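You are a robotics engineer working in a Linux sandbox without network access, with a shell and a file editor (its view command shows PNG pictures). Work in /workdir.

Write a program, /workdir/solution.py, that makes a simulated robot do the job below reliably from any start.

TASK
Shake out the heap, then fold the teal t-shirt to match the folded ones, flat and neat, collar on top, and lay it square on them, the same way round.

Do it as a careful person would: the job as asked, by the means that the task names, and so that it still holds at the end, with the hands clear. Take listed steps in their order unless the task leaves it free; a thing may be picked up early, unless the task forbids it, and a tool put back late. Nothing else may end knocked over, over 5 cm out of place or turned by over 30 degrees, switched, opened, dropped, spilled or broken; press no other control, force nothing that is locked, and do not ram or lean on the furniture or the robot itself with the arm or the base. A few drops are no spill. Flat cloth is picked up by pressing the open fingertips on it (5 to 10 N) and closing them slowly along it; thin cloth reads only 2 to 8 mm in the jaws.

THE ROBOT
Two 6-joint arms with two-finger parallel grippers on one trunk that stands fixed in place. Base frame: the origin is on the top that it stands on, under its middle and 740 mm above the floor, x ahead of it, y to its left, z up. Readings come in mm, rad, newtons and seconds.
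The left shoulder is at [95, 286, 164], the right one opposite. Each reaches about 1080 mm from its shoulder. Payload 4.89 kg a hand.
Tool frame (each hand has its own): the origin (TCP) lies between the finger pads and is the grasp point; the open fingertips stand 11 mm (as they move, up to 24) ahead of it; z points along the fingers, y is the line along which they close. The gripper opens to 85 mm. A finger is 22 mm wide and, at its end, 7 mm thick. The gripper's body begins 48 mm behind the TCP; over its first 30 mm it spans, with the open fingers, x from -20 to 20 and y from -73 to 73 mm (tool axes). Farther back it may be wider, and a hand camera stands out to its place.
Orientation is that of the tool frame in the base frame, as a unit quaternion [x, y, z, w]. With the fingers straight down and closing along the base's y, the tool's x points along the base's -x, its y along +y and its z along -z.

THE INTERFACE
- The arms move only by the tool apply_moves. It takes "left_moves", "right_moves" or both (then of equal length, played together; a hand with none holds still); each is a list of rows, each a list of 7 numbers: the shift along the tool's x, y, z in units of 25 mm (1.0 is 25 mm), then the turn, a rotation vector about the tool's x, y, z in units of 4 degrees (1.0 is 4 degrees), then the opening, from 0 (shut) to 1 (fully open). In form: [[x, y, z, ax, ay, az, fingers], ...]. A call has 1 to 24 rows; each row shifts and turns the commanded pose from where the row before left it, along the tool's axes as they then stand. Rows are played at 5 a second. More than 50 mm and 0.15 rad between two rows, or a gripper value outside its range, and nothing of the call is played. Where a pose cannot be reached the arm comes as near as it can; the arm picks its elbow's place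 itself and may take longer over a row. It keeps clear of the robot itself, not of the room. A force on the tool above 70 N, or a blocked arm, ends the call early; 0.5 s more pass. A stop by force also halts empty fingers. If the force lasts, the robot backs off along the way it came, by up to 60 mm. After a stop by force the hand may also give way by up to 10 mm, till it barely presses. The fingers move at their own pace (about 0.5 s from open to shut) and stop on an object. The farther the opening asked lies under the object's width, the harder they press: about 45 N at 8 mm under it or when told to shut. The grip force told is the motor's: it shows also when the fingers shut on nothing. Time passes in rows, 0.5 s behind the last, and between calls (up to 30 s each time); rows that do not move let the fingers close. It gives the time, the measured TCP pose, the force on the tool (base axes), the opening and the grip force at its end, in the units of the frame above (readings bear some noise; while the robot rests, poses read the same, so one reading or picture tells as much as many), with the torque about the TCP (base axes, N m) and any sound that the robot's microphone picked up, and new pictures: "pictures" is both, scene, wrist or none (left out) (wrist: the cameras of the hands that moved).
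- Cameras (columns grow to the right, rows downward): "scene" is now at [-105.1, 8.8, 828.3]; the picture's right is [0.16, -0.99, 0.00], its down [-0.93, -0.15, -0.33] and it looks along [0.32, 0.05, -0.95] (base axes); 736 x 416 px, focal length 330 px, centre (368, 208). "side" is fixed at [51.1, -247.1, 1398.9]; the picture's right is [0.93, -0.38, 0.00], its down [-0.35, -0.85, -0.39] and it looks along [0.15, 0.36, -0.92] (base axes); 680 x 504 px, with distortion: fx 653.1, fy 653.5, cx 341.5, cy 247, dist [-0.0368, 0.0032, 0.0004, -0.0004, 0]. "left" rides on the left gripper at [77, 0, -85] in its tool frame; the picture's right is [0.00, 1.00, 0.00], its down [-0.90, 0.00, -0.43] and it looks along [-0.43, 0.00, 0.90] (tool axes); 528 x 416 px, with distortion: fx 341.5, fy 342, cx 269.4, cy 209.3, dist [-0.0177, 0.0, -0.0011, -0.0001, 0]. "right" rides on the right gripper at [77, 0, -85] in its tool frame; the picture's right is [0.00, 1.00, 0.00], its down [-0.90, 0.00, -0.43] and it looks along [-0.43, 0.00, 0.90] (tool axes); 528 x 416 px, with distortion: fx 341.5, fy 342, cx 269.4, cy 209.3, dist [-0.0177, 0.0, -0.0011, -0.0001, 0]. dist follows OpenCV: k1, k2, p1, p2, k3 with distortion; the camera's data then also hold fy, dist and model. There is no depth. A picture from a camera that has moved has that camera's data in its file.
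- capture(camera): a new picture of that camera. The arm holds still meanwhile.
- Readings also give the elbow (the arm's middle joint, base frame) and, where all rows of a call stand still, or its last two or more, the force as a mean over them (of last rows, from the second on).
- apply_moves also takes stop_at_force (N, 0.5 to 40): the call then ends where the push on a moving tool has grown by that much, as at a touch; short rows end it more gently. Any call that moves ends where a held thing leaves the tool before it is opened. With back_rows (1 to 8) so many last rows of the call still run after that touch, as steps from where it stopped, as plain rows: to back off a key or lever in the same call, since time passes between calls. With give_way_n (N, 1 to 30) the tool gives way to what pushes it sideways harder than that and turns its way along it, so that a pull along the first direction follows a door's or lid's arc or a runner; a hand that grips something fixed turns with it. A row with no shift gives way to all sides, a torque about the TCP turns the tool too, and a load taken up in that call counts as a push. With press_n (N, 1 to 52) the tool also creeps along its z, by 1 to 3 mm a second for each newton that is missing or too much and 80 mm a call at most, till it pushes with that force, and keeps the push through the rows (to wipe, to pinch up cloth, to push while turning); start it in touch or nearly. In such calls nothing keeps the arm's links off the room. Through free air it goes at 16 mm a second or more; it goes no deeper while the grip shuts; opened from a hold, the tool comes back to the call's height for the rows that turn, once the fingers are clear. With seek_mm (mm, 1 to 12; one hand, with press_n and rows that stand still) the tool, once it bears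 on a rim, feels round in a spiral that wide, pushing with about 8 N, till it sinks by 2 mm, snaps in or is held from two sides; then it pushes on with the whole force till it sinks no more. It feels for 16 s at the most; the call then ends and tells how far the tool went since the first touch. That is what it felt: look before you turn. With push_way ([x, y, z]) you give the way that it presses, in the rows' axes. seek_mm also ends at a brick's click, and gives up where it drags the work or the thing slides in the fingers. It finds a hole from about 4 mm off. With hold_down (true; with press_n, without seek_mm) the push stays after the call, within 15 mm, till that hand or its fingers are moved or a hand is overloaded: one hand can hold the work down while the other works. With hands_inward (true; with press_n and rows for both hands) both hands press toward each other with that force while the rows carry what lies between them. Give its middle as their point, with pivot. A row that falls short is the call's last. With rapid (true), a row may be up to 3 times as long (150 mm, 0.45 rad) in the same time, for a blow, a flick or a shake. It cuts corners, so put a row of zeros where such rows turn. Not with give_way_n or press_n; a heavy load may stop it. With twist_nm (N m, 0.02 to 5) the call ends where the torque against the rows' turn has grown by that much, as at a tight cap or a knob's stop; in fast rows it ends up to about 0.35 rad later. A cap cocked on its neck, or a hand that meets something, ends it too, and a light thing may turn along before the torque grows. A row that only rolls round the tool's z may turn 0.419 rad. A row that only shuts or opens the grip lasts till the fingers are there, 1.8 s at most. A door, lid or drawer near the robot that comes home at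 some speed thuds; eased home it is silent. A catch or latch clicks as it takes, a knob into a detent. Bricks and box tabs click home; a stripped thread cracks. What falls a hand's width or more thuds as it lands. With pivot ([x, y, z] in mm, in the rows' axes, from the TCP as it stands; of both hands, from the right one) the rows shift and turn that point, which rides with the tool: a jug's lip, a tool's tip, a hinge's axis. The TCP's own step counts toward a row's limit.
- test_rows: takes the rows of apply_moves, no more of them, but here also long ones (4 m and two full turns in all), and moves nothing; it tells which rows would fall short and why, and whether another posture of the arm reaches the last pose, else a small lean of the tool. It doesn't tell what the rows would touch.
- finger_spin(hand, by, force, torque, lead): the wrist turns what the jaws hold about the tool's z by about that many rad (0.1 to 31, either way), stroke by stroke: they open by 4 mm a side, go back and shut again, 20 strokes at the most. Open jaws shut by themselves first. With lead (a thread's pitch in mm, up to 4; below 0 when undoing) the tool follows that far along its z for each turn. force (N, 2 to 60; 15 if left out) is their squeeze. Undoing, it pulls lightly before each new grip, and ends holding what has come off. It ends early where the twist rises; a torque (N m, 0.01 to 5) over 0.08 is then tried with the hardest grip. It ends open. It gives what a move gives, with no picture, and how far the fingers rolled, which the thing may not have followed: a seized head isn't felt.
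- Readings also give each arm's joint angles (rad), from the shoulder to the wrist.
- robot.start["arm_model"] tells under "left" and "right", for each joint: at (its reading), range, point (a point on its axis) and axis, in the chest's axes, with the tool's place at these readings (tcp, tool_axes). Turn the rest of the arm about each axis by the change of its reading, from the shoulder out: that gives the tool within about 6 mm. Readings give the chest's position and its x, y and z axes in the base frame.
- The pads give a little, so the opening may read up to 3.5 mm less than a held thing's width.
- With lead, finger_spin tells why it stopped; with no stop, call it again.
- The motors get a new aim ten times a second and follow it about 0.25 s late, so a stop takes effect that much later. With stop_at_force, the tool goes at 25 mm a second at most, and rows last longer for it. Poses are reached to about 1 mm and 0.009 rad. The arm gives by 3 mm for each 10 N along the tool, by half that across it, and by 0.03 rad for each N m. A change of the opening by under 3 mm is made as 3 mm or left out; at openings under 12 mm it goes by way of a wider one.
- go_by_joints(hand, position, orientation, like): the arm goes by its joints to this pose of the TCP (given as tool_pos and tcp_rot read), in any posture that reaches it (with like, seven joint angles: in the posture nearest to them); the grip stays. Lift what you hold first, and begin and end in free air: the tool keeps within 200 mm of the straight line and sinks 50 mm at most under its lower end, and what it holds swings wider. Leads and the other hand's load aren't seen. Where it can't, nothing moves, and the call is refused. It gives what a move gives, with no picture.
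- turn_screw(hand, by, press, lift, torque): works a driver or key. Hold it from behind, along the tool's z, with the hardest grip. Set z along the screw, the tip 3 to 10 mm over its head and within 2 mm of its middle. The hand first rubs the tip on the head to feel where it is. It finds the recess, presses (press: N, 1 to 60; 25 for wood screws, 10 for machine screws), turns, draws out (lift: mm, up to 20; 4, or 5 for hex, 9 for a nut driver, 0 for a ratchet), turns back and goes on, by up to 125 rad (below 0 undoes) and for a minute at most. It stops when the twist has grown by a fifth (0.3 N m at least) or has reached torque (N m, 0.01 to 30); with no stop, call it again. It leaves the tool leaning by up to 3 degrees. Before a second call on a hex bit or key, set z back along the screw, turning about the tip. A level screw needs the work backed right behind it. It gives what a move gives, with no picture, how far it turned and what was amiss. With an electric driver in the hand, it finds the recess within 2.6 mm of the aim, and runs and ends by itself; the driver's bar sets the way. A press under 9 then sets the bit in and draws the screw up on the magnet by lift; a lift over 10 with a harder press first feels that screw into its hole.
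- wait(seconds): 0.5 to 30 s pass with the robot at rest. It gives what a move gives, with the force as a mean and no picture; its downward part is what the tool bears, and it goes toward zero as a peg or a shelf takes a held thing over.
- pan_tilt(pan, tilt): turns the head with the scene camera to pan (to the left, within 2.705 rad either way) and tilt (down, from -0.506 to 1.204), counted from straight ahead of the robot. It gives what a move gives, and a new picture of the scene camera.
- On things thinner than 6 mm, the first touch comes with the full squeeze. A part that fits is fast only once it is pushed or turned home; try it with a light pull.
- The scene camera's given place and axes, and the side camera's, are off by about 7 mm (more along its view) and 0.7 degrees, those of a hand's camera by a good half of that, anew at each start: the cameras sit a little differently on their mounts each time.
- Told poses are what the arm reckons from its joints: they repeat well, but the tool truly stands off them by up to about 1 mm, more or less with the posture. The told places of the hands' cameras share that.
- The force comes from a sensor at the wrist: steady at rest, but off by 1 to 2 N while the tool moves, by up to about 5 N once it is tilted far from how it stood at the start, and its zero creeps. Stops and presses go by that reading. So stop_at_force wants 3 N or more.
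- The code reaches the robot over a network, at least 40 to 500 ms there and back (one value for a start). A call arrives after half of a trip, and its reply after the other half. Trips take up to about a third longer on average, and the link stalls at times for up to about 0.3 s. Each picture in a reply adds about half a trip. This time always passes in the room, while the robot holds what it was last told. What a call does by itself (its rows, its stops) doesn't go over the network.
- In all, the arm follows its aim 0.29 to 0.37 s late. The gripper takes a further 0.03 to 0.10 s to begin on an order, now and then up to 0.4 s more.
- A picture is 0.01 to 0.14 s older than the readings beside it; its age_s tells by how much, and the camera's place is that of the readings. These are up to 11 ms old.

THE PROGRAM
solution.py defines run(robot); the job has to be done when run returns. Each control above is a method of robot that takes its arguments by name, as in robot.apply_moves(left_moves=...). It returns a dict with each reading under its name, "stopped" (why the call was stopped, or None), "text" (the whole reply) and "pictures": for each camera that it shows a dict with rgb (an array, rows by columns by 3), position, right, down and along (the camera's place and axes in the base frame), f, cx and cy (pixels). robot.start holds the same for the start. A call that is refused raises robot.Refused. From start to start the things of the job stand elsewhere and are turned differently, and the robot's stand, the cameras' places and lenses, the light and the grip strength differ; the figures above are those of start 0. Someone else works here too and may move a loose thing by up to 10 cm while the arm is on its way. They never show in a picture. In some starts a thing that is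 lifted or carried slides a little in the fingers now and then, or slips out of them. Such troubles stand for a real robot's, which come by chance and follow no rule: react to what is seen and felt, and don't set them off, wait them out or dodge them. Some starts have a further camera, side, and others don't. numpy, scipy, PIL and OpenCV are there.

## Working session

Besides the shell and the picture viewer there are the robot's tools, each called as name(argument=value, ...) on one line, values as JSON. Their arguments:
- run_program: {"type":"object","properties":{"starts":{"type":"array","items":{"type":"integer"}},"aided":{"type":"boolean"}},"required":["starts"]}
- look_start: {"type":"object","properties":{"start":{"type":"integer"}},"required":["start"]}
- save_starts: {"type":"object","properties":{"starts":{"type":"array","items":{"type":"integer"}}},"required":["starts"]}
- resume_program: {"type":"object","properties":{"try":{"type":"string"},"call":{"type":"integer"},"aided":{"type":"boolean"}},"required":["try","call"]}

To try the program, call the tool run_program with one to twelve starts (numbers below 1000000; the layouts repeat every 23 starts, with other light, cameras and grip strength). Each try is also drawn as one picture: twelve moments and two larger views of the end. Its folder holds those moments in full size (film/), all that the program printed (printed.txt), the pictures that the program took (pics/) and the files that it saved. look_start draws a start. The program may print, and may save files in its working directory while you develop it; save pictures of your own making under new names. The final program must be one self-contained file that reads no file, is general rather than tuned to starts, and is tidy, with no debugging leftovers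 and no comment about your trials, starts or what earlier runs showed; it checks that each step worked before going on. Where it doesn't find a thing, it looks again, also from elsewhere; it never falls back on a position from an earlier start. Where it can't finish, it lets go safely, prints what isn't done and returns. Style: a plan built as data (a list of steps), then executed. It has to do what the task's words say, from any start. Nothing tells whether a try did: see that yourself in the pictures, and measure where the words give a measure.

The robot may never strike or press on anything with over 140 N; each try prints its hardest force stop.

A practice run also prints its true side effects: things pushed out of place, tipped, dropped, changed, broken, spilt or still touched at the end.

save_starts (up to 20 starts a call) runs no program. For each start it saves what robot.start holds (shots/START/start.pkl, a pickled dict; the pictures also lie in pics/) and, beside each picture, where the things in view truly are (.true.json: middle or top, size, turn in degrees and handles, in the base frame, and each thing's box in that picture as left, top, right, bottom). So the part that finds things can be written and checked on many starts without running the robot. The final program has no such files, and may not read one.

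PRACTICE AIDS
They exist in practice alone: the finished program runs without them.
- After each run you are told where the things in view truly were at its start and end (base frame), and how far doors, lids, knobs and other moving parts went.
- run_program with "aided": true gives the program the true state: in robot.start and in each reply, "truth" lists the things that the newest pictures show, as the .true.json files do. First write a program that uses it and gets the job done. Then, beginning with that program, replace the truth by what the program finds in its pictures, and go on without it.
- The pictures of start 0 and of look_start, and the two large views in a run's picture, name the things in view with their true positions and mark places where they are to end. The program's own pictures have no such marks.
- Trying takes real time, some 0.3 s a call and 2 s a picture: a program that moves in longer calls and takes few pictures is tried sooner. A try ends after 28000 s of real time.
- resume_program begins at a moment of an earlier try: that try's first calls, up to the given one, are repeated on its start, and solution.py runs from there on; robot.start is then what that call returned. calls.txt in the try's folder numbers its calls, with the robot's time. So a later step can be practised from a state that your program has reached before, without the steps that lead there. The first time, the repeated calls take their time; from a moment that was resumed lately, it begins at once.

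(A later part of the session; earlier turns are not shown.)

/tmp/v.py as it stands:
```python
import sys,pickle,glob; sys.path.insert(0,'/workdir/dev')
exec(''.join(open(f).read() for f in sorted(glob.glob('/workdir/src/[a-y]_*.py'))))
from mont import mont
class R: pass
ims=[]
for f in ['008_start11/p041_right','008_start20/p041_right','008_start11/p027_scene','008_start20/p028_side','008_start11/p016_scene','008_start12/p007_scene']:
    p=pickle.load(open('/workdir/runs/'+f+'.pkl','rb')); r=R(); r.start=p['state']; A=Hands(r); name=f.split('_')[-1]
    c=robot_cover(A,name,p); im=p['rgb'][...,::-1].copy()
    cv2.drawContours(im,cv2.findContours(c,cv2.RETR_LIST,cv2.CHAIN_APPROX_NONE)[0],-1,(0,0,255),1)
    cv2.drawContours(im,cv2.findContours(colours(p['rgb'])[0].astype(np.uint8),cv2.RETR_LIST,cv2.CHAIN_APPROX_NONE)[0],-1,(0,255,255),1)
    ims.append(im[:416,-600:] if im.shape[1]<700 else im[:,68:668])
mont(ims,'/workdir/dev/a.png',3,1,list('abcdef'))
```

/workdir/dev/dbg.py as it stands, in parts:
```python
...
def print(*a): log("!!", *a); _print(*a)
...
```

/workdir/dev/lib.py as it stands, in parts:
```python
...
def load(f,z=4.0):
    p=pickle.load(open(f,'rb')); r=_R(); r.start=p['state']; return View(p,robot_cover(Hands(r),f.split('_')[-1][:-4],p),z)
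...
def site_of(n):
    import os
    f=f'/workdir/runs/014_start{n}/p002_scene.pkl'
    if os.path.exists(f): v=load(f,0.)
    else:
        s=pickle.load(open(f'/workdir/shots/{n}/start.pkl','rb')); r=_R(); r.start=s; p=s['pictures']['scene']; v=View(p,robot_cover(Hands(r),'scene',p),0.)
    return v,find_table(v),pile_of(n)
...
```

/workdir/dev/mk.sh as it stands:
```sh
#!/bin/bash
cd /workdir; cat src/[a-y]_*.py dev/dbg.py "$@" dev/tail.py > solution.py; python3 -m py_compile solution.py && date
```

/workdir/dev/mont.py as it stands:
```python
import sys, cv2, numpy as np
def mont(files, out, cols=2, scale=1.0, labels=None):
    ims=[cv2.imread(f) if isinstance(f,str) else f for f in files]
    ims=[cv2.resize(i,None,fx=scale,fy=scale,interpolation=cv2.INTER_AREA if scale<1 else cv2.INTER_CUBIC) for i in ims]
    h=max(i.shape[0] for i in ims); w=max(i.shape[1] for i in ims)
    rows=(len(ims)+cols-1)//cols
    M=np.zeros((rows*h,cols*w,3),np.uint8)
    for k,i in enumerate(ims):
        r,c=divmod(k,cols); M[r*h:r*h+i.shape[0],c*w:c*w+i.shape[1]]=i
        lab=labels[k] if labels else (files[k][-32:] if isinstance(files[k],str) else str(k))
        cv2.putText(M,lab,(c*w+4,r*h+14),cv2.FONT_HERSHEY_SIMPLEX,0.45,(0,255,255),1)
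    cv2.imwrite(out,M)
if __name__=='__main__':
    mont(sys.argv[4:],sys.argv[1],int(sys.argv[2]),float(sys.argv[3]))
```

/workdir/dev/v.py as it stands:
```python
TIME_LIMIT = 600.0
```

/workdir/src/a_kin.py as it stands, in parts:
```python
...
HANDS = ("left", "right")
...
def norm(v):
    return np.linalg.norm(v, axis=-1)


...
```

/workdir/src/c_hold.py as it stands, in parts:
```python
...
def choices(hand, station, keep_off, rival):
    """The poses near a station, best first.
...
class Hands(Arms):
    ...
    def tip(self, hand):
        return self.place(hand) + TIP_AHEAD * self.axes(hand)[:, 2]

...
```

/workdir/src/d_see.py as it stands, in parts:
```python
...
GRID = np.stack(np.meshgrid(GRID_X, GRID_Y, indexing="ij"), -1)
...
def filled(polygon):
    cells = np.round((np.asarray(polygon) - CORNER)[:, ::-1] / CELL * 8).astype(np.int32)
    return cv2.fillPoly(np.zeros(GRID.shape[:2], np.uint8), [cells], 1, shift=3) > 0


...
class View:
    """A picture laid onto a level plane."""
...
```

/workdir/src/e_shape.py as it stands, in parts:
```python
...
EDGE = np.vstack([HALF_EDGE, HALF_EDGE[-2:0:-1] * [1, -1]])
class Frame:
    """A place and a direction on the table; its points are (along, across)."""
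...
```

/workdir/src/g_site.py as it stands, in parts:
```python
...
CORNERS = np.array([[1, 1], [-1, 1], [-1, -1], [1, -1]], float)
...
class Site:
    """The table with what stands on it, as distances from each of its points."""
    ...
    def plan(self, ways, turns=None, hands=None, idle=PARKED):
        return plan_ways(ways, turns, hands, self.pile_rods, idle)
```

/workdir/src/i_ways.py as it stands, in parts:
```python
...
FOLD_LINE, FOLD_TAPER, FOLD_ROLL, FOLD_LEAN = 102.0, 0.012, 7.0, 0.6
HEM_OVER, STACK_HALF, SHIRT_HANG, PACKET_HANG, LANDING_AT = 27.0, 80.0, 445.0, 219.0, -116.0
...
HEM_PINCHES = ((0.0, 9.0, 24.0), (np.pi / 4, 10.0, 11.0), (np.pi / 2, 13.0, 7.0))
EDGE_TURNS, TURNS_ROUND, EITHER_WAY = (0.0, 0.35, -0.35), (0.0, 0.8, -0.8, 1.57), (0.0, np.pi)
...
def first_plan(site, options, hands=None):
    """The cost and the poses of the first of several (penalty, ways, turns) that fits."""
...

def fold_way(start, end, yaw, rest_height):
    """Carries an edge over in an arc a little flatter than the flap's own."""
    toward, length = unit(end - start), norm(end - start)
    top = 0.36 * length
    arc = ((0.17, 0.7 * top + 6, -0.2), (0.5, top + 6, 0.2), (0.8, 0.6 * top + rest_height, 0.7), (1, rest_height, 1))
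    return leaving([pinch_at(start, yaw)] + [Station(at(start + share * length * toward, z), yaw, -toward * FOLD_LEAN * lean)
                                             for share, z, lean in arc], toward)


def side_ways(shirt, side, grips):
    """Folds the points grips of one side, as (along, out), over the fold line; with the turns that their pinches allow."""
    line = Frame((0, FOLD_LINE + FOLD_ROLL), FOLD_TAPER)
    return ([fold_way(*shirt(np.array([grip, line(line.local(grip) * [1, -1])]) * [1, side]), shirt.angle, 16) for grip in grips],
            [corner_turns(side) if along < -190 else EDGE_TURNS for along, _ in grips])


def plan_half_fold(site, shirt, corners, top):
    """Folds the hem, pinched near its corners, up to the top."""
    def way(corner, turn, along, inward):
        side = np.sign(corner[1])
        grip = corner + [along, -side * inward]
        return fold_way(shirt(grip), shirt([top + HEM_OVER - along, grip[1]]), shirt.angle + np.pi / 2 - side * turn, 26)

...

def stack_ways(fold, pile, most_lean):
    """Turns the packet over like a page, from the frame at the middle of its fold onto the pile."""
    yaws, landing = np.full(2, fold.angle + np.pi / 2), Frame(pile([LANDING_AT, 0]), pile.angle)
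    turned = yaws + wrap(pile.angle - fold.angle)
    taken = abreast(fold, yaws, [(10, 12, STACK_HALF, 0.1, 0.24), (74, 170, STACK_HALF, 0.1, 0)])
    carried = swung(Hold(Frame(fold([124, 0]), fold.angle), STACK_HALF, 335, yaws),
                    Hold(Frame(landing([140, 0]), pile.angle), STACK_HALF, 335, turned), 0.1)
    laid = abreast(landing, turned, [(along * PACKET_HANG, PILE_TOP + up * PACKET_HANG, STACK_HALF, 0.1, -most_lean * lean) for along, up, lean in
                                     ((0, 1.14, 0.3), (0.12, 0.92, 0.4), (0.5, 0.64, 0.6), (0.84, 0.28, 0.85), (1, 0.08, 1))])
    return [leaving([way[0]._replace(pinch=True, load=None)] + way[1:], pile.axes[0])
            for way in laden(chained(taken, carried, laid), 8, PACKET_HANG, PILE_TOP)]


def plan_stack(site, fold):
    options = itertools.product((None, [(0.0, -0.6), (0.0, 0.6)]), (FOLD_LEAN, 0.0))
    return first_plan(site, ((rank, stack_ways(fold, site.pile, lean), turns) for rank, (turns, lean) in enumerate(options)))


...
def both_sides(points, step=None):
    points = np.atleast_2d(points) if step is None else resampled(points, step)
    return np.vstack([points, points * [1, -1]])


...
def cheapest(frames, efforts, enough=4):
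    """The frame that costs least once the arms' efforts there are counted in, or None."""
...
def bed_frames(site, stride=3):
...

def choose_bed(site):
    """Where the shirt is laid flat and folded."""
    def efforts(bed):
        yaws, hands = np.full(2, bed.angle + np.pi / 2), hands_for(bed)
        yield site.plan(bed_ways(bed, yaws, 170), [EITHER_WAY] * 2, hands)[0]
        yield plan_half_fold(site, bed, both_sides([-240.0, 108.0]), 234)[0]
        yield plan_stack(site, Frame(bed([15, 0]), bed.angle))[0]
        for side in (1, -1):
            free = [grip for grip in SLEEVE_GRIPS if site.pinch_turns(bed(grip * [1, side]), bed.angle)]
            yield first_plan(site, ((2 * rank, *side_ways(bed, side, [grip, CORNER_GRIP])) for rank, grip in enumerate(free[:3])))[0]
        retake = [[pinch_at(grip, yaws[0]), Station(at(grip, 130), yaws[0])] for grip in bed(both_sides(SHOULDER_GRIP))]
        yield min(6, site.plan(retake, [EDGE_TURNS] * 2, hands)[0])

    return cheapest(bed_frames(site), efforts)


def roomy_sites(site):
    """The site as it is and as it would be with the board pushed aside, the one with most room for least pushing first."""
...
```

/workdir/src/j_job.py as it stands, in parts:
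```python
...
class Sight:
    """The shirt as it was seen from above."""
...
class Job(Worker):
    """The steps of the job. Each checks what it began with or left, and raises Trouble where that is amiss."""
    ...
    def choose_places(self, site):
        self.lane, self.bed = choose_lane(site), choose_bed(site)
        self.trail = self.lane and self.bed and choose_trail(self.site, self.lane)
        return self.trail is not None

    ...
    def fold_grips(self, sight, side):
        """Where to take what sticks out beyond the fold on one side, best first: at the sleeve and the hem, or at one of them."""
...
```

```bash
cd /workdir; cat > /tmp/q63.py <<'E'
# robustness of the folds to where the shirt really lands
exec(open('/workdir/dev/lib.py').read())
import os,time
for n in map(int,sys.argv[1:]):
    f=f'/tmp/places{n}.pkl'; v,table,pile=site_of(n); j=Job.__new__(Job); j.site=Site(table,pile); t=time.time()
    if os.path.exists(f): P=pickle.load(open(f,'rb'))
    else:
        site=next((site for site in roomy_sites(j.site)[:4] if j.choose_places(site)),None)
        if site is None: print(n,'NO PLACE'); continue
        P=[(x.origin,x.angle) for x in(site.pile,j.lane,j.bed,j.trail)]; pickle.dump(P,open(f,'wb'))
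    aside,lane,bed,trail=[Frame(*x) for x in P]; site=j.site=Site(table,aside); out='%2d bed %s %d t%d'%(n,bed.origin,np.degrees(bed.angle),time.time()-t)
    for a,c,r in((18,18,2.5),(18,-18,-2.5),(-18,18,-2.5),(-18,-18,2.5)):
        sh=j.shirt=Frame(bed([a,c]),bed.angle+np.radians(r))
        w=View.__new__(View); m=filled(sh(EDGE)); w.teal=m; w.wood=~m; w.purple=m&False; w.seen=norm(GRID)<900; s=Sight(w,m); out+=' |'
        for side in(-1,1):
            o=j.fold_grips(s,side); out+=' '+next((str(i)+'s'*(len(g)<2) for i,g in enumerate(o) if site.plan(*side_ways(sh,side,g))[1]),'X')
        out+=' h%.0f'%plan_half_fold(site,sh,both_sides([-232.,106.]),230)[0]+' s%.0f'%plan_stack(site,Frame(sh([3,0]),sh.angle))[0]
    print(out,flush=True)
E
export OMP_NUM_THREADS=1; (python3 /tmp/q63.py 0 1 2 3 4 5 6 7 8 9 10 > /tmp/o5.txt 2>&1 &  python3 /tmp/q63.py 11 12 13 14 15 16 17 18 19 20 21 22 > /tmp/o0.txt 2>&1; wait); cat /tmp/o5.txt /tmp/o0.txt
```

```text
 0 bed [288.  64.] -55 t0 | 0 0 h5 s2 | 0 0 h4 s2 | 8 6 h4 s2 | 1 3 h3 s2
 1 bed [ 240. -206.] -29 t0 | 4 0 h4 s2 | 9 0 h4 s2 | 6 3 h3 s2 | 21s 0 h100 s3
 2 bed [276.  58.] -50 t0 | 0 0 h6 s2 | 0 0 h5 s2 | 0 3 h5 s2 | 0 7 h4 s2
 3 bed [294.  76.] -55 t0 | 0 0 h3 s2 | 0 0 h4 s2 | 16 6 h4 s2 | 0 8 h5 s2
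 4 bed [348. -74.] -10 t0 | 0 0 h2 s3 | 0 0 h2 s3 | 0 0s h2 s3 | 0 0 h2 s3
 5 bed [ 288. -170.] -20 t0 | 0 0 h3 s3 | 1 0 h4 s3 | 0 0 h2 s3 | 1 0 h4 s4
 6 bed [294. 190.] 220 t0 | 0 0 h100 s9 | 9 4 h4 s9 | 12 0 h4 s9 | 13 2 h3 s9
 7 bed [270.  40.] -55 t0 | 0 0 h4 s1 | 0 0 h5 s1 | 0 0 h3 s1 | 0 0 h3 s1
 8 bed [276.  46.] -55 t0 | 0 0 h4 s1 | 0 0 h4 s1 | 3 0 h3 s1 | 0 0 h3 s1
 9 bed [294.  70.] -55 t0 | 0 0 h5 s0 | 0 0 h4 s0 | 16 4 h4 s0 | 1 3 h3 s0
10 bed [312. 124.] -29 t0 | 0 0 h6 s2 | 0 0 h5 s2 | 3 0 h6 s2 | 3 3 h6 s2
11 bed [348. -26.] -5 t0 | 0 0 h2 s2 | 0 0 h2 s2 | 0 0 h3 s2 | 0 0 h3 s2
12 bed [372. -56.] -14 t0 | 0 0 h2 s3 | 0 0 h2 s3 | 0 0 h3 s3 | 0 0 h2 s3
13 bed [ 282. -164.] -20 t0 | 0 0 h4 s1 | 1 0 h4 s2 | 0 3 h3 s2 | 0 3 h6 s2
14 bed [372. -26.] -5 t0 | 0 0 h2 s8 | 0 0 h2 s8 | 0 0 h2 s8 | 0 0 h2 s8
15 bed [312.  70.] -50 t0 | 0 0 h6 s1 | 0 0 h4 s1 | 3 1 h5 s1 | 2 0 h3 s1
16 bed [348. -56.] -10 t0 | 0 0 h2 s1 | 0 0 h2 s1 | 0 0 h3 s1 | 0 0 h3 s1
17 bed [300.  70.] -45 t0 | 0 0 h4 s1 | 0 0 h6 s1 | 1 3 h3 s1 | 0 4 h5 s1
18 bed [ 282. -164.] -20 t0 | 0 0 h4 s8 | 0 0 h4 s8 | 0 3 h3 s8 | 0 3 h6 s8
19 bed [300.  82.] -50 t0 | 0 0 h3 s1 | 0 0 h5 s1 | 8 0 h5 s1 | 2 5 h6 s1
20 bed [366. -26.] 0 t0 | 0 0 h2 s2 | 0 0 h2 s2 | 0 0 h2 s2 | 0 0 h3 s2
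21 bed [342. -56.] -10 t0 | 0 0 h2 s4 | 0 0 h2 s4 | 0 0 h2 s4 | 0 0 h3 s4
22 bed [294. 190.] 215 t0 | 5 0 h100 s9 | 2 0 h100 s9 | 12 0 h3 s8 | 22s 4 h3 s9
```

```bash
cd /workdir; python3 - <<'E'
p='src/i_ways.py'; s=open(p).read()
s=s.replace('''        yield plan_half_fold(site, bed, both_sides([-240.0, 108.0]), 234)[0]
        yield plan_stack(site, Frame(bed([15, 0]), bed.angle))[0]
''','''        yield plan_stack(site, Frame(bed([15, 0]), bed.angle))[0]
        for miss in play * CORNERS:
            cost, poses = plan_half_fold(site, Frame(bed(miss), bed.angle), both_sides([-235.0, 108.0]), 232)
            yield cost / 4 if poses else cost
''')
s=s.replace('''def choose_bed(site):
    """Where the shirt is laid flat and folded."""
    def efforts(bed):''','''def choose_bed(site, play=18.0):
    """Where the shirt is laid flat and folded, though it may land some way off."""
    def efforts(bed):''')
s=s.replace("    return cheapest(bed_frames(site), efforts)\n","    return cheapest(bed_frames(site), efforts) or (choose_bed(site, 0.0) if play else None)\n")
open(p,'w').write(s)
E
rm /tmp/places{1,6,22,13}.pkl; export OMP_NUM_THREADS=1; (python3 /tmp/q63.py 1 6 > /tmp/o5.txt 2>&1 &  python3 /tmp/q63.py 22 13 > /tmp/o0.txt 2>&1; wait); cat /tmp/o5.txt /tmp/o0.txt
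```

```text
 1 bed [ 252. -194.] -29 t33 | 1 0 h3 s1 | 9 0 h4 s2 | 5 3 h3 s1 | 4 3 h100 s2
 6 bed [282. 184.] 215 t94 | 1 0 h100 s9 | 4 0 h100 s9 | 6 0 h4 s9 | 9 4 h4 s9
22 bed [294. 190.] 215 t91 | 5 0 h100 s9 | 2 0 h100 s9 | 12 0 h3 s8 | 22s 4 h3 s9
13 bed [ 282. -164.] -20 t43 | 0 0 h4 s1 | 1 0 h4 s2 | 0 3 h3 s2 | 0 3 h6 s2
```

```bash
cd /workdir; python3 - <<'E'
p='src/i_ways.py'; s=open(p).read()
s=s.replace("def fold_way(start, end, yaw, rest_height):","def fold_way(start, end, yaw, rest_height, most_lean=FOLD_LEAN):")
s=s.replace("yaw, -toward * FOLD_LEAN * lean)","yaw, -toward * most_lean * lean)")
old=s[s.index("    def way(corner, turn, along, inward):"):s.index("def stack_ways")]
new='''    def way(corner, lean, turn, along, inward):
        side = np.sign(corner[1])
        grip = corner + [along, -side * inward]
        return fold_way(shirt(grip), shirt([top + HEM_OVER - along, grip[1]]), shirt.angle + np.pi / 2 - side * turn, 26, lean)

    options = sorted((left[0] + right[0] + 6 * (FOLD_LEAN - lean), lean, left, right)
                     for lean, left, right in itertools.product((FOLD_LEAN, 0.0), HEM_PINCHES, HEM_PINCHES))
    return first_plan(site, ((penalty, [way(corner, lean, *pinch) for corner, pinch in zip(corners, pair)], None) for penalty, lean, *pair in options))


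'''
s=s.replace(old,new)
open(p,'w').write(s)
E
rm /tmp/places{1,6,22}.pkl; export OMP_NUM_THREADS=1; (python3 /tmp/q63.py 1 6 > /tmp/o5.txt 2>&1 &  python3 /tmp/q63.py 22 > /tmp/o0.txt 2>&1; wait); cat /tmp/o5.txt /tmp/o0.txt
```

```text
 1 bed [ 252. -194.] -29 t26 | 1 0 h3 s1 | 9 0 h4 s2 | 5 3 h3 s1 | 4 3 h100 s2
 6 bed [300. 172.] 210 t85 | 2 0 h6 s9 | 2 0 h8 s9 | 6 0 h3 s9 | 9 1 h3 s9
22 bed [294. 190.] 215 t80 | 5 0 h100 s9 | 2 0 h7 s9 | 12 0 h3 s8 | 22s 4 h3 s9
```

```bash
cd /workdir; cat > /tmp/q61.py <<'E'
exec(open('/workdir/dev/lib.py').read())
n=int(sys.argv[1]); v,table,pile=site_of(n); aside,lane,bed,trail=[Frame(*x) for x in pickle.load(open(f'/tmp/places{n}.pkl','rb'))]; site=Site(table,aside); a,c,r=map(float,sys.argv[2:]); shirt=Frame(bed([a,c]),bed.angle+np.radians(r))
def way(corner, turn, along, inward, top=230):
    side = np.sign(corner[1]); grip = corner + [along, -side * inward]
    return fold_way(shirt(grip), shirt([top + HEM_OVER - along, grip[1]]), shirt.angle + np.pi / 2 - side * turn, 26, 0.)
cs=both_sides([-232.,106.])
for p in HEM_PINCHES:
    ways=[way(c,*p) for c in cs]
    print(p,[round(site.plan([w[:k] for w in ways])[0],1) for k in range(2,7)],'single',[round(site.plan([w[k:k+1]*2 for w in ways],[EITHER_WAY]*2)[0],1) for k in range(6)])
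    for w in ways:
        for hand in HANDS: print('  ',hand,[[len(choices(hand,s._replace(yaw=s.yaw+f),site.pile_rods,np.array([2000,0,0])).costs) for s in w] for f in (0,np.pi)],[s.tip.round().tolist() for s in w[:1]+w[-2:]])
E
python3 /tmp/q61.py 22 18 18 2.5; python3 /tmp/q61.py 1 -18 -18 2.5
```

```text
(0.0, 9.0, 24.0) [0.5, 0.7, 0.9, 2.7, 100.0] single [0.7, 0.4, 0.3, 0.3, 2.6, 100.0]
   left [[11, 99, 99, 94, 43, 36], [11, 73, 67, 64, 37, 36]] [[516.0, 236.0, 3.0], [143.0, -51.0, 26.0], [123.0, -66.0, 91.0]]
   right [[11, 93, 99, 93, 42, 29], [11, 93, 99, 96, 59, 56]] [[516.0, 236.0, 3.0], [143.0, -51.0, 26.0], [123.0, -66.0, 91.0]]
   left [[10, 87, 80, 69, 4, 0], [10, 78, 59, 48, 1, 0]] [[417.0, 366.0, 3.0], [43.0, 79.0, 26.0], [23.0, 64.0, 91.0]]
   right [[8, 72, 95, 72, 12, 0], [8, 72, 96, 76, 13, 0]] [[417.0, 366.0, 3.0], [43.0, 79.0, 26.0], [23.0, 64.0, 91.0]]
(0.7853981633974483, 10.0, 11.0) [0.3, 0.5, 0.6, 2.2, 100.0] single [0.0, 0.3, 0.3, 0.3, 2.2, 100.0]
   left [[11, 99, 99, 96, 62, 47], [11, 99, 95, 77, 45, 35]] [[524.0, 225.0, 3.0], [151.0, -61.0, 26.0], [132.0, -76.0, 91.0]]
   right [[8, 65, 69, 69, 44, 32], [8, 93, 99, 96, 64, 46]] [[524.0, 225.0, 3.0], [151.0, -61.0, 26.0], [132.0, -76.0, 91.0]]
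   left [[8, 86, 78, 67, 2, 0], [5, 59, 56, 58, 5, 0]] [[408.0, 375.0, 3.0], [36.0, 90.0, 26.0], [16.0, 75.0, 91.0]]
   right [[7, 72, 90, 71, 15, 0], [7, 72, 90, 73, 18, 0]] [[408.0, 375.0, 3.0], [36.0, 90.0, 26.0], [16.0, 75.0, 91.0]]
(1.5707963267948966, 13.0, 7.0) [0.5, 0.6, 0.6, 1.6, 100.0] single [0.6, 0.1, 0.1, 0.1, 1.5, 100.0]
   left [[11, 86, 96, 96, 60, 58], [11, 99, 99, 94, 52, 55]] [[524.0, 220.0, 3.0], [156.0, -62.0, 26.0], [136.0, -77.0, 91.0]]
   right [[0, 61, 65, 64, 39, 33], [8, 93, 99, 94, 54, 44]] [[524.0, 220.0, 3.0], [156.0, -62.0, 26.0], [136.0, -77.0, 91.0]]
   left [[9, 85, 78, 63, 3, 0], [6, 64, 69, 70, 19, 0]] [[403.0, 377.0, 3.0], [36.0, 95.0, 26.0], [16.0, 80.0, 91.0]]
   right [[7, 72, 90, 72, 17, 6], [7, 46, 59, 52, 18, 4]] [[403.0, 377.0, 3.0], [36.0, 95.0, 26.0], [16.0, 80.0, 91.0]]
(0.0, 9.0, 24.0) [100.0, 100.0, 100.0, 100.0, 100.0] single [100.0, 0.7, 0.4, 0.3, 0.0, 0.6]
   left [[0, 46, 96, 92, 84, 78], [0, 52, 99, 93, 84, 78]] [[67.0, -25.0, 3.0], [485.0, -242.0, 26.0], [507.0, -254.0, 91.0]]
   right [[0, 49, 96, 96, 99, 99], [0, 35, 67, 79, 91, 92]] [[67.0, -25.0, 3.0], [485.0, -242.0, 26.0], [507.0, -254.0, 91.0]]
   left [[5, 55, 74, 69, 54, 45], [5, 72, 84, 69, 54, 45]] [[-8.0, -170.0, 3.0], [410.0, -388.0, 26.0], [432.0, -399.0, 91.0]]
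   right [[3, 44, 51, 82, 81, 93], [0, 31, 41, 78, 80, 92]] [[-8.0, -170.0, 3.0], [410.0, -388.0, 26.0], [432.0, -399.0, 91.0]]
(0.7853981633974483, 10.0, 11.0) [100.0, 100.0, 100.0, 100.0, 100.0] single [100.0, 0.4, 0.8, 0.3, 0.0, 0.3]
   left [[0, 58, 99, 93, 84, 78], [0, 67, 98, 91, 83, 77]] [[74.0, -14.0, 3.0], [490.0, -230.0, 26.0], [513.0, -242.0, 91.0]]
   right [[0, 55, 96, 96, 99, 99], [0, 50, 64, 61, 64, 65]] [[74.0, -14.0, 3.0], [490.0, -230.0, 26.0], [513.0, -242.0, 91.0]]
   left [[0, 48, 55, 43, 32, 26], [3, 72, 84, 66, 54, 45]] [[-13.0, -182.0, 3.0], [403.0, -399.0, 26.0], [425.0, -410.0, 91.0]]
   right [[2, 41, 45, 69, 68, 81], [2, 33, 44, 76, 78, 93]] [[-13.0, -182.0, 3.0], [403.0, -399.0, 26.0], [425.0, -410.0, 91.0]]
(1.5707963267948966, 13.0, 7.0) [100.0, 100.0, 100.0, 100.0, 100.0] single [100.0, 0.4, 0.4, 0.3, 0.4, 0.4]
   left [[0, 61, 99, 96, 84, 78], [0, 53, 67, 64, 52, 46]] [[79.0, -12.0, 3.0], [490.0, -225.0, 26.0], [512.0, -237.0, 91.0]]
   right [[0, 59, 96, 96, 99, 99], [0, 75, 88, 75, 71, 69]] [[79.0, -12.0, 3.0], [490.0, -225.0, 26.0], [512.0, -237.0, 91.0]]
   left [[5, 60, 57, 44, 34, 30], [5, 72, 81, 66, 51, 45]] [[-13.0, -187.0, 3.0], [398.0, -401.0, 26.0], [420.0, -413.0, 91.0]]
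   right [[5, 37, 38, 53, 48, 61], [5, 36, 45, 73, 78, 93]] [[-13.0, -187.0, 3.0], [398.0, -401.0, 26.0], [420.0, -413.0, 91.0]]
```

```bash
cd /workdir; python3 - <<'E'
p='src/i_ways.py'; s=open(p).read()
s=s.replace("for share, z, lean in arc], toward)","for share, z, lean in arc], toward * most_lean / FOLD_LEAN)")
open(p,'w').write(s)
E
rm /tmp/places22.pkl; export OMP_NUM_THREADS=1; echo "TIME_LIMIT = 900.0" > dev/v.py; dev/mk.sh dev/v.py; (python3 /tmp/q63.py 22 > /tmp/o0.txt 2>&1 & (UP=1 timeout 400 python3 dev/mock.py 6; UP=0 timeout 100 python3 dev/mock.py 4) > /tmp/o5.txt 2>&1; wait); cat /tmp/o5.txt /tmp/o0.txt
```

```text
== 6 clock 161 cpu 80
== 4 clock 156 cpu 24
22 bed [294. 190.] 215 t56 | 5 0 h7 s9 | 2 0 h6 s9 | 12 0 h3 s8 | 22s 4 h3 s9
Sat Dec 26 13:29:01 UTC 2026
```

run_program(starts=[161,162,165,166,167,168,171,174,179,180,181,183], aided=true)

```text
start 161: the program ran to its end; ended at 384 s after 127 calls; force stops 0; side effects: none; picture: runs/026_start161/film.png
truly, at the start (base frame, mm): teal t-shirt middle [158.0, 30.0, 30.0], its own corners (two of the hem, then the upper outer ends) [[140.0, 109.0, 2.0], [128.0, 27.0, 5.0], [77.0, 1.0, 1.0], [211.0, 121.0, 1.0]], the middle of its top edge [184.0, -68.0, 9.0], 18% lying open; folded teal t-shirt middle [539.0, 343.0, 40.0], turned 25.0 degrees; folded teal t-shirt middle [531.0, 348.0, 19.0], turned 22.0 degrees; shirt display board middle [534.0, 346.0, 5.0], turned 24.0 degrees
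truly, at the end (base frame, mm): teal t-shirt middle [555.0, 330.0, 62.0], its own corners (two of the hem, then the upper outer ends) [[452.0, 398.0, 67.0], [584.0, 457.0, 70.0], [543.0, 353.0, 62.0], [537.0, 361.0, 68.0]], the middle of its top edge [515.0, 441.0, 53.0], 30% lying open; folded teal t-shirt middle [539.0, 342.0, 40.0], turned 25.0 degrees; folded teal t-shirt middle [531.0, 348.0, 19.0], turned 22.0 degrees; shirt display board middle [534.0, 346.0, 5.0], turned 24.0 degrees

start 162: the program ran to its end; ended at 909 s after 333 calls; force stops 0; side effects: fair tee is still touched; picture: runs/026_start162/film.png
truly, at the start (base frame, mm): teal t-shirt middle [210.0, -130.0, 30.0], its own corners (two of the hem, then the upper outer ends) [[132.0, -111.0, 2.0], [200.0, -159.0, 5.0], [201.0, -216.0, 1.0], [152.0, -42.0, 1.0]], the middle of its top edge [310.0, -151.0, 9.0], 18% lying open; folded teal t-shirt middle [312.0, 255.0, 40.0], turned 102.0 degrees; folded teal t-shirt middle [301.0, 242.0, 19.0], turned 99.0 degrees
truly, at the end (base frame, mm): teal t-shirt middle [193.0, -85.0, 8.0], its own corners (two of the hem, then the upper outer ends) [[27.0, -176.0, 16.0], [138.0, 81.0, 19.0], [326.0, 41.0, 1.0], [164.0, -295.0, 1.0]], the middle of its top edge [373.0, -168.0, 2.0], 68% lying open; folded teal t-shirt middle [312.0, 255.0, 40.0], turned 102.0 degrees; folded teal t-shirt middle [301.0, 242.0, 19.0], turned 99.0 degrees; shirt display board middle [307.0, 251.0, 5.0], turned 101.0 degrees
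fold the right side in: the arms have no room to take the cloth there
fold the right side in: the arms have no room to take the cloth there
fold the right side in: the arms have no room to take the cloth there
check it on the pile: the shirt does not lie neatly on the pile
check that it lies flat: the shirt does not lie flat and face down
Not done: lay it face down; check that it lies flat; fold the right side in; fold the left side in; fold it in half; lay it on the pile; check it on the pile; push the pile back

start 165: the program ran to its end; ended at 321 s after 127 calls; force stops 0; side effects: none; picture: runs/026_start165/film.png
truly, at the start (base frame, mm): teal t-shirt middle [288.0, -119.0, 30.0], its own corners (two of the hem, then the upper outer ends) [[207.0, -111.0, 2.0], [281.0, -150.0, 5.0], [289.0, -206.0, 1.0], [219.0, -40.0, 1.0]], the middle of its top edge [389.0, -128.0, 9.0], 18% lying open; folded teal t-shirt middle [279.0, 285.0, 40.0], turned 88.0 degrees; folded teal t-shirt middle [270.0, 284.0, 19.0], turned 85.0 degrees; shirt display board middle [274.0, 282.0, 5.0], turned 86.0 degrees
truly, at the end (base frame, mm): teal t-shirt middle [297.0, 291.0, 62.0], its own corners (two of the hem, then the upper outer ends) [[189.0, 208.0, 57.0], [204.0, 408.0, 27.0], [259.0, 320.0, 61.0], [284.0, 234.0, 60.0]], the middle of its top edge [168.0, 297.0, 52.0], 31% lying open; folded teal t-shirt middle [279.0, 285.0, 40.0], turned 88.0 degrees; folded teal t-shirt middle [270.0, 284.0, 19.0], turned 85.0 degrees; shirt display board middle [274.0, 282.0, 5.0], turned 86.0 degrees

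start 166: the program ran to its end; ended at 927 s after 349 calls; force stops 3, the hardest at 70 N; side effects: none; picture: runs/026_start166/film.png
truly, at the start (base frame, mm): teal t-shirt middle [189.0, -55.0, 30.0], its own corners (two of the hem, then the upper outer ends) [[114.0, -27.0, 2.0], [175.0, -82.0, 5.0], [169.0, -139.0, 1.0], [143.0, 39.0, 1.0]], the middle of its top edge [285.0, -89.0, 9.0], 18% lying open
truly, at the end (base frame, mm): teal t-shirt middle [280.0, -98.0, 9.0], its own corners (two of the hem, then the upper outer ends) [[120.0, -174.0, 36.0], [210.0, 66.0, 18.0], [383.0, 37.0, 1.0], [274.0, -262.0, 8.0]], the middle of its top edge [467.0, -159.0, 2.0], 68% lying open; folded teal t-shirt middle [193.0, 215.0, 40.0], turned 87.0 degrees; folded teal t-shirt middle [184.0, 215.0, 19.0], turned 85.0 degrees; shirt display board middle [188.0, 213.0, 5.0], turned 86.0 degrees
check it on the pile: the shirt does not lie neatly on the pile
spread it out: the shirt is still tangled
spread it out: stopped in row 1 (left hand): the force on the tool passed its limit at 70 N (the readings are from after the stop); the commanded pose is now the measured one
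spread it out: stopped in row 1 (left hand): the force on the tool passed its limit at 70 N (the readings are from after the stop); the commanded pose is now the measured one
spread it out: stopped in row 1 (left hand): the force on the tool passed its limit at 70 N (the readings are from after the stop); the commanded pose is now the measured one
Not done: lay it face down; check that it lies flat; fold the right side in; fold the left side in; fold it in half; lay it on the pile; check it on the pile; push the pile back

start 167: the program ran to its end; ended at 904 s after 315 calls; force stops 0; side effects: none; picture: runs/026_start167/film.png
truly, at the start (base frame, mm): teal t-shirt middle [234.0, 190.0, 30.0], its own corners (two of the hem, then the upper outer ends) [[313.0, 179.0, 2.0], [241.0, 220.0, 5.0], [235.0, 277.0, 1.0], [299.0, 108.0, 1.0]], the middle of its top edge [132.0, 203.0, 9.0], 18% lying open
truly, at the end (base frame, mm): teal t-shirt middle [321.0, 116.0, 8.0], its own corners (two of the hem, then the upper outer ends) [[251.0, 374.0, 2.0], [541.0, 287.0, 2.0], [481.0, -13.0, 13.0], [113.0, 93.0, 1.0]], the middle of its top edge [302.0, 1.0, 16.0], 78% lying open; folded teal t-shirt middle [168.0, -214.0, 40.0], turned -101.0 degrees; folded teal t-shirt middle [177.0, -218.0, 19.0], turned -104.0 degrees
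check that it lies flat: the shirt does not lie flat and face down
check that it lies flat: the shirt does not lie flat and face down
check that it lies flat: the shirt does not lie flat and face down
check that it lies flat: the shirt does not lie flat and face down
check that it lies flat: the shirt does not lie flat and face down
check that it lies flat: the shirt does not lie flat and face down
check that it lies flat: the shirt does not lie flat and face down
check that it lies flat: the shirt does not lie flat and face down
check that it lies flat: the shirt does not lie flat and face down
check that it lies flat: the shirt does not lie flat and face down
check that it lies flat: the shirt does not lie flat and face down
check that it lies flat: the shirt does not lie flat and face down
Not done: spread it out; lay it face down; check that it lies flat; fold the right side in; fold the left side in; fold it in half; lay it on the pile; check it on the pile; push the pile back

start 168: the program ran to its end; ended at 958 s after 349 calls; force stops 0; side effects: none; picture: runs/026_start168/film.png
truly, at the start (base frame, mm): teal t-shirt middle [181.0, -24.0, 30.0], its own corners (two of the hem, then the upper outer ends) [[143.0, 47.0, 2.0], [152.0, -36.0, 5.0], [110.0, -74.0, 1.0], [209.0, 77.0, 1.0]], the middle of its top edge [230.0, -114.0, 9.0], 18% lying open; folded teal t-shirt middle [459.0, 195.0, 40.0], turned 27.0 degrees
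truly, at the end (base frame, mm): teal t-shirt middle [237.0, 50.0, 14.0], its own corners (two of the hem, then the upper outer ends) [[167.0, 226.0, 9.0], [167.0, 185.0, 26.0], [381.0, -33.0, 1.0], [291.0, -49.0, 2.0]], the middle of its top edge [147.0, -95.0, 2.0], 44% lying open; folded teal t-shirt middle [462.0, 195.0, 40.0], turned 27.0 degrees; folded teal t-shirt middle [455.0, 202.0, 19.0], turned 25.0 degrees; shirt display board middle [458.0, 199.0, 5.0], turned 26.0 degrees
check that it lies flat: the shirt does not lie flat and face down
check that it lies flat: the shirt does not lie flat and face down
check it on the pile: the shirt does not lie neatly on the pile
lay it on the pile: the shirt is not folded square
shake out the heap: the cloth is not in the fingers
spread it out: the time is up
Not done: spread it out; lay it face down; check that it lies flat; fold the right side in; fold the left side in; fold it in half; lay it on the pile; check it on the pile; push the pile back

start 171: the program ran to its end; ended at 945 s after 353 calls; force stops 0; side effects: none; picture: runs/026_start171/film.png
truly, at the start (base frame, mm): teal t-shirt middle [150.0, -33.0, 30.0], its own corners (two of the hem, then the upper outer ends) [[101.0, 30.0, 2.0], [124.0, -49.0, 5.0], [89.0, -94.0, 1.0], [160.0, 71.0, 1.0]], the middle of its top edge [214.0, -112.0, 9.0], 18% lying open; folded teal t-shirt middle [334.0, 252.0, 40.0], turned 72.0 degrees; folded teal t-shirt middle [323.0, 251.0, 19.0], turned 70.0 degrees; shirt display board middle [328.0, 251.0, 5.0], turned 71.0 degrees
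truly, at the end (base frame, mm): teal t-shirt middle [263.0, 88.0, 17.0], its own corners (two of the hem, then the upper outer ends) [[341.0, 146.0, 32.0], [357.0, 124.0, 36.0], [144.0, 99.0, 19.0], [309.0, -69.0, 2.0]], the middle of its top edge [129.0, 129.0, 2.0], 30% lying open; folded teal t-shirt middle [340.0, 266.0, 40.0], turned 72.0 degrees; folded teal t-shirt middle [329.0, 265.0, 19.0], turned 69.0 degrees; shirt display board middle [334.0, 266.0, 5.0], turned 71.0 degrees
push the pile aside if room is short: the shirt lies where the board has to be pushed
lay it on the pile: the shirt is not folded square
shake out the heap: the cloth is not in the fingers
shake out the heap: the cloth is not in the fingers
check that it lies flat: the shirt does not lie flat and face down
check it on the pile: the shirt does not lie neatly on the pile
spread it out: the time is up
Not done: spread it out; lay it face down; check that it lies flat; fold the right side in; fold the left side in; fold it in half; lay it on the pile; check it on the pile; push the pile back

start 174: the program ran to its end; ended at 455 s after 173 calls; force stops 0; side effects: none; picture: runs/026_start174/film.png
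truly, at the start (base frame, mm): teal t-shirt middle [256.0, -49.0, 30.0], its own corners (two of the hem, then the upper outer ends) [[182.0, -17.0, 2.0], [241.0, -75.0, 5.0], [232.0, -132.0, 1.0], [214.0, 48.0, 1.0]], the middle of its top edge [351.0, -87.0, 9.0], 18% lying open; folded teal t-shirt middle [359.0, 317.0, 40.0], turned 79.0 degrees; folded teal t-shirt middle [350.0, 320.0, 19.0], turned 76.0 degrees; shirt display board middle [353.0, 315.0, 5.0], turned 77.0 degrees
truly, at the end (base frame, mm): teal t-shirt middle [368.0, 316.0, 63.0], its own corners (two of the hem, then the upper outer ends) [[258.0, 298.0, 54.0], [298.0, 424.0, 65.0], [349.0, 350.0, 55.0], [293.0, 218.0, 56.0]], the middle of its top edge [244.0, 346.0, 51.0], 30% lying open; folded teal t-shirt middle [359.0, 317.0, 40.0], turned 79.0 degrees; folded teal t-shirt middle [350.0, 320.0, 19.0], turned 76.0 degrees; shirt display board middle [353.0, 315.0, 5.0], turned 77.0 degrees
check that it lies flat: the shirt does not lie flat and face down
check that it lies flat: the shirt does not lie flat and face down

start 179: the program ran to its end; ended at 905 s after 383 calls; force stops 0; side effects: none; picture: runs/026_start179/film.png
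truly, at the start (base frame, mm): teal t-shirt middle [238.0, -11.0, 30.0], its own corners (two of the hem, then the upper outer ends) [[172.0, 35.0, 2.0], [217.0, -34.0, 5.0], [197.0, -87.0, 1.0], [217.0, 92.0, 1.0]], the middle of its top edge [322.0, -69.0, 9.0], 18% lying open; folded teal t-shirt middle [310.0, 472.0, 40.0], turned 111.0 degrees; folded teal t-shirt middle [301.0, 461.0, 19.0], turned 108.0 degrees
truly, at the end (base frame, mm): teal t-shirt middle [329.0, -74.0, 8.0], its own corners (two of the hem, then the upper outer ends) [[110.0, -100.0, 28.0], [91.0, 13.0, 15.0], [445.0, -74.0, 18.0], [435.0, -112.0, 19.0]], the middle of its top edge [545.0, -89.0, -1.0], 58% lying open; folded teal t-shirt middle [310.0, 472.0, 40.0], turned 111.0 degrees
spread it out: the shirt is still tangled
shake it out from a tip: stopped in row 4 (right hand): the held thing left the tool; the commanded pose is now the measured one
spread it out: the shirt is still tangled
spread it out: the shirt is still tangled
spread it out: the shirt is still tangled
Not done: fold it in half; lay it on the pile; check it on the pile; push the pile back

start 180: the program ran to its end; ended at 950 s after 337 calls; force stops 0; side effects: none; picture: runs/026_start180/film.png
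truly, at the start (base frame, mm): teal t-shirt middle [159.0, 102.0, 30.0], its own corners (two of the hem, then the upper outer ends) [[112.0, 167.0, 2.0], [132.0, 87.0, 5.0], [95.0, 43.0, 1.0], [173.0, 206.0, 1.0]], the middle of its top edge [219.0, 20.0, 9.0], 18% lying open; folded teal t-shirt middle [483.0, 198.0, 40.0], turned 49.0 degrees; folded teal t-shirt middle [470.0, 201.0, 19.0], turned 46.0 degrees; shirt display board middle [477.0, 200.0, 5.0], turned 48.0 degrees
truly, at the end (base frame, mm): teal t-shirt middle [264.0, 15.0, 16.0], its own corners (two of the hem, then the upper outer ends) [[260.0, 87.0, 3.0], [162.0, -188.0, 2.0], [267.0, -190.0, 12.0], [295.0, 206.0, 17.0]], the middle of its top edge [322.0, 31.0, 18.0], 36% lying open; folded teal t-shirt middle [485.0, 196.0, 40.0], turned 48.0 degrees; folded teal t-shirt middle [474.0, 199.0, 19.0], turned 46.0 degrees; shirt display board middle [479.0, 197.0, 5.0], turned 47.0 degrees
spread it out: the shirt is still tangled
fold it in half: the shirt is not folded square
Not done: spread it out; lay it face down; check that it lies flat; fold the right side in; fold the left side in; fold it in half; lay it on the pile; check it on the pile; push the pile back

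start 181: the program ran to its end; ended at 496 s after 177 calls; force stops 0; side effects: none; picture: runs/026_start181/film.png
truly, at the start (base frame, mm): teal t-shirt middle [268.0, -6.0, 30.0], its own corners (two of the hem, then the upper outer ends) [[190.0, 14.0, 2.0], [257.0, -34.0, 5.0], [257.0, -91.0, 1.0], [212.0, 83.0, 1.0]], the middle of its top edge [367.0, -29.0, 9.0], 18% lying open; folded teal t-shirt middle [370.0, 362.0, 40.0], turned 115.0 degrees
truly, at the end (base frame, mm): teal t-shirt middle [381.0, 374.0, 62.0], its own corners (two of the hem, then the upper outer ends) [[295.0, 280.0, 58.0], [235.0, 412.0, 71.0], [334.0, 388.0, 55.0], [397.0, 346.0, 65.0]], the middle of its top edge [268.0, 325.0, 54.0], 30% lying open; folded teal t-shirt middle [370.0, 362.0, 40.0], turned 115.0 degrees; folded teal t-shirt middle [363.0, 353.0, 19.0], turned 112.0 degrees; shirt display board middle [366.0, 357.0, 5.0], turned 113.0 degrees
check that it lies flat: the shirt does not lie flat and face down
check that it lies flat: the shirt does not lie flat and face down
check that it lies flat: the shirt does not lie flat and face down

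start 183: the program ran to its end; ended at 931 s after 326 calls; force stops 0; side effects: none; picture: runs/026_start183/film.png
truly, at the start (base frame, mm): teal t-shirt middle [234.0, 189.0, 30.0], its own corners (two of the hem, then the upper outer ends) [[315.0, 184.0, 2.0], [240.0, 219.0, 5.0], [229.0, 275.0, 1.0], [306.0, 112.0, 1.0]], the middle of its top edge [133.0, 193.0, 9.0], 18% lying open
truly, at the end (base frame, mm): teal t-shirt middle [271.0, 208.0, 9.0], its own corners (two of the hem, then the upper outer ends) [[409.0, 386.0, 29.0], [522.0, 273.0, 13.0], [225.0, 141.0, 14.0], [91.0, 228.0, 9.0]], the middle of its top edge [126.0, 78.0, 14.0], 55% lying open; folded teal t-shirt middle [182.0, -212.0, 40.0], turned -98.0 degrees; folded teal t-shirt middle [191.0, -216.0, 19.0], turned -101.0 degrees
fold the right side in: no free way for the arms
fold the right side in: the cloth is not in the fingers
fold it in half: the shirt is not folded square
shake out the heap: stopped in row 6 (left hand): the held thing left the tool; the commanded pose is now the measured one
fold it in half: the shirt is not folded square
Not done: fold it in half; lay it on the pile; check it on the pile; push the pile back
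```

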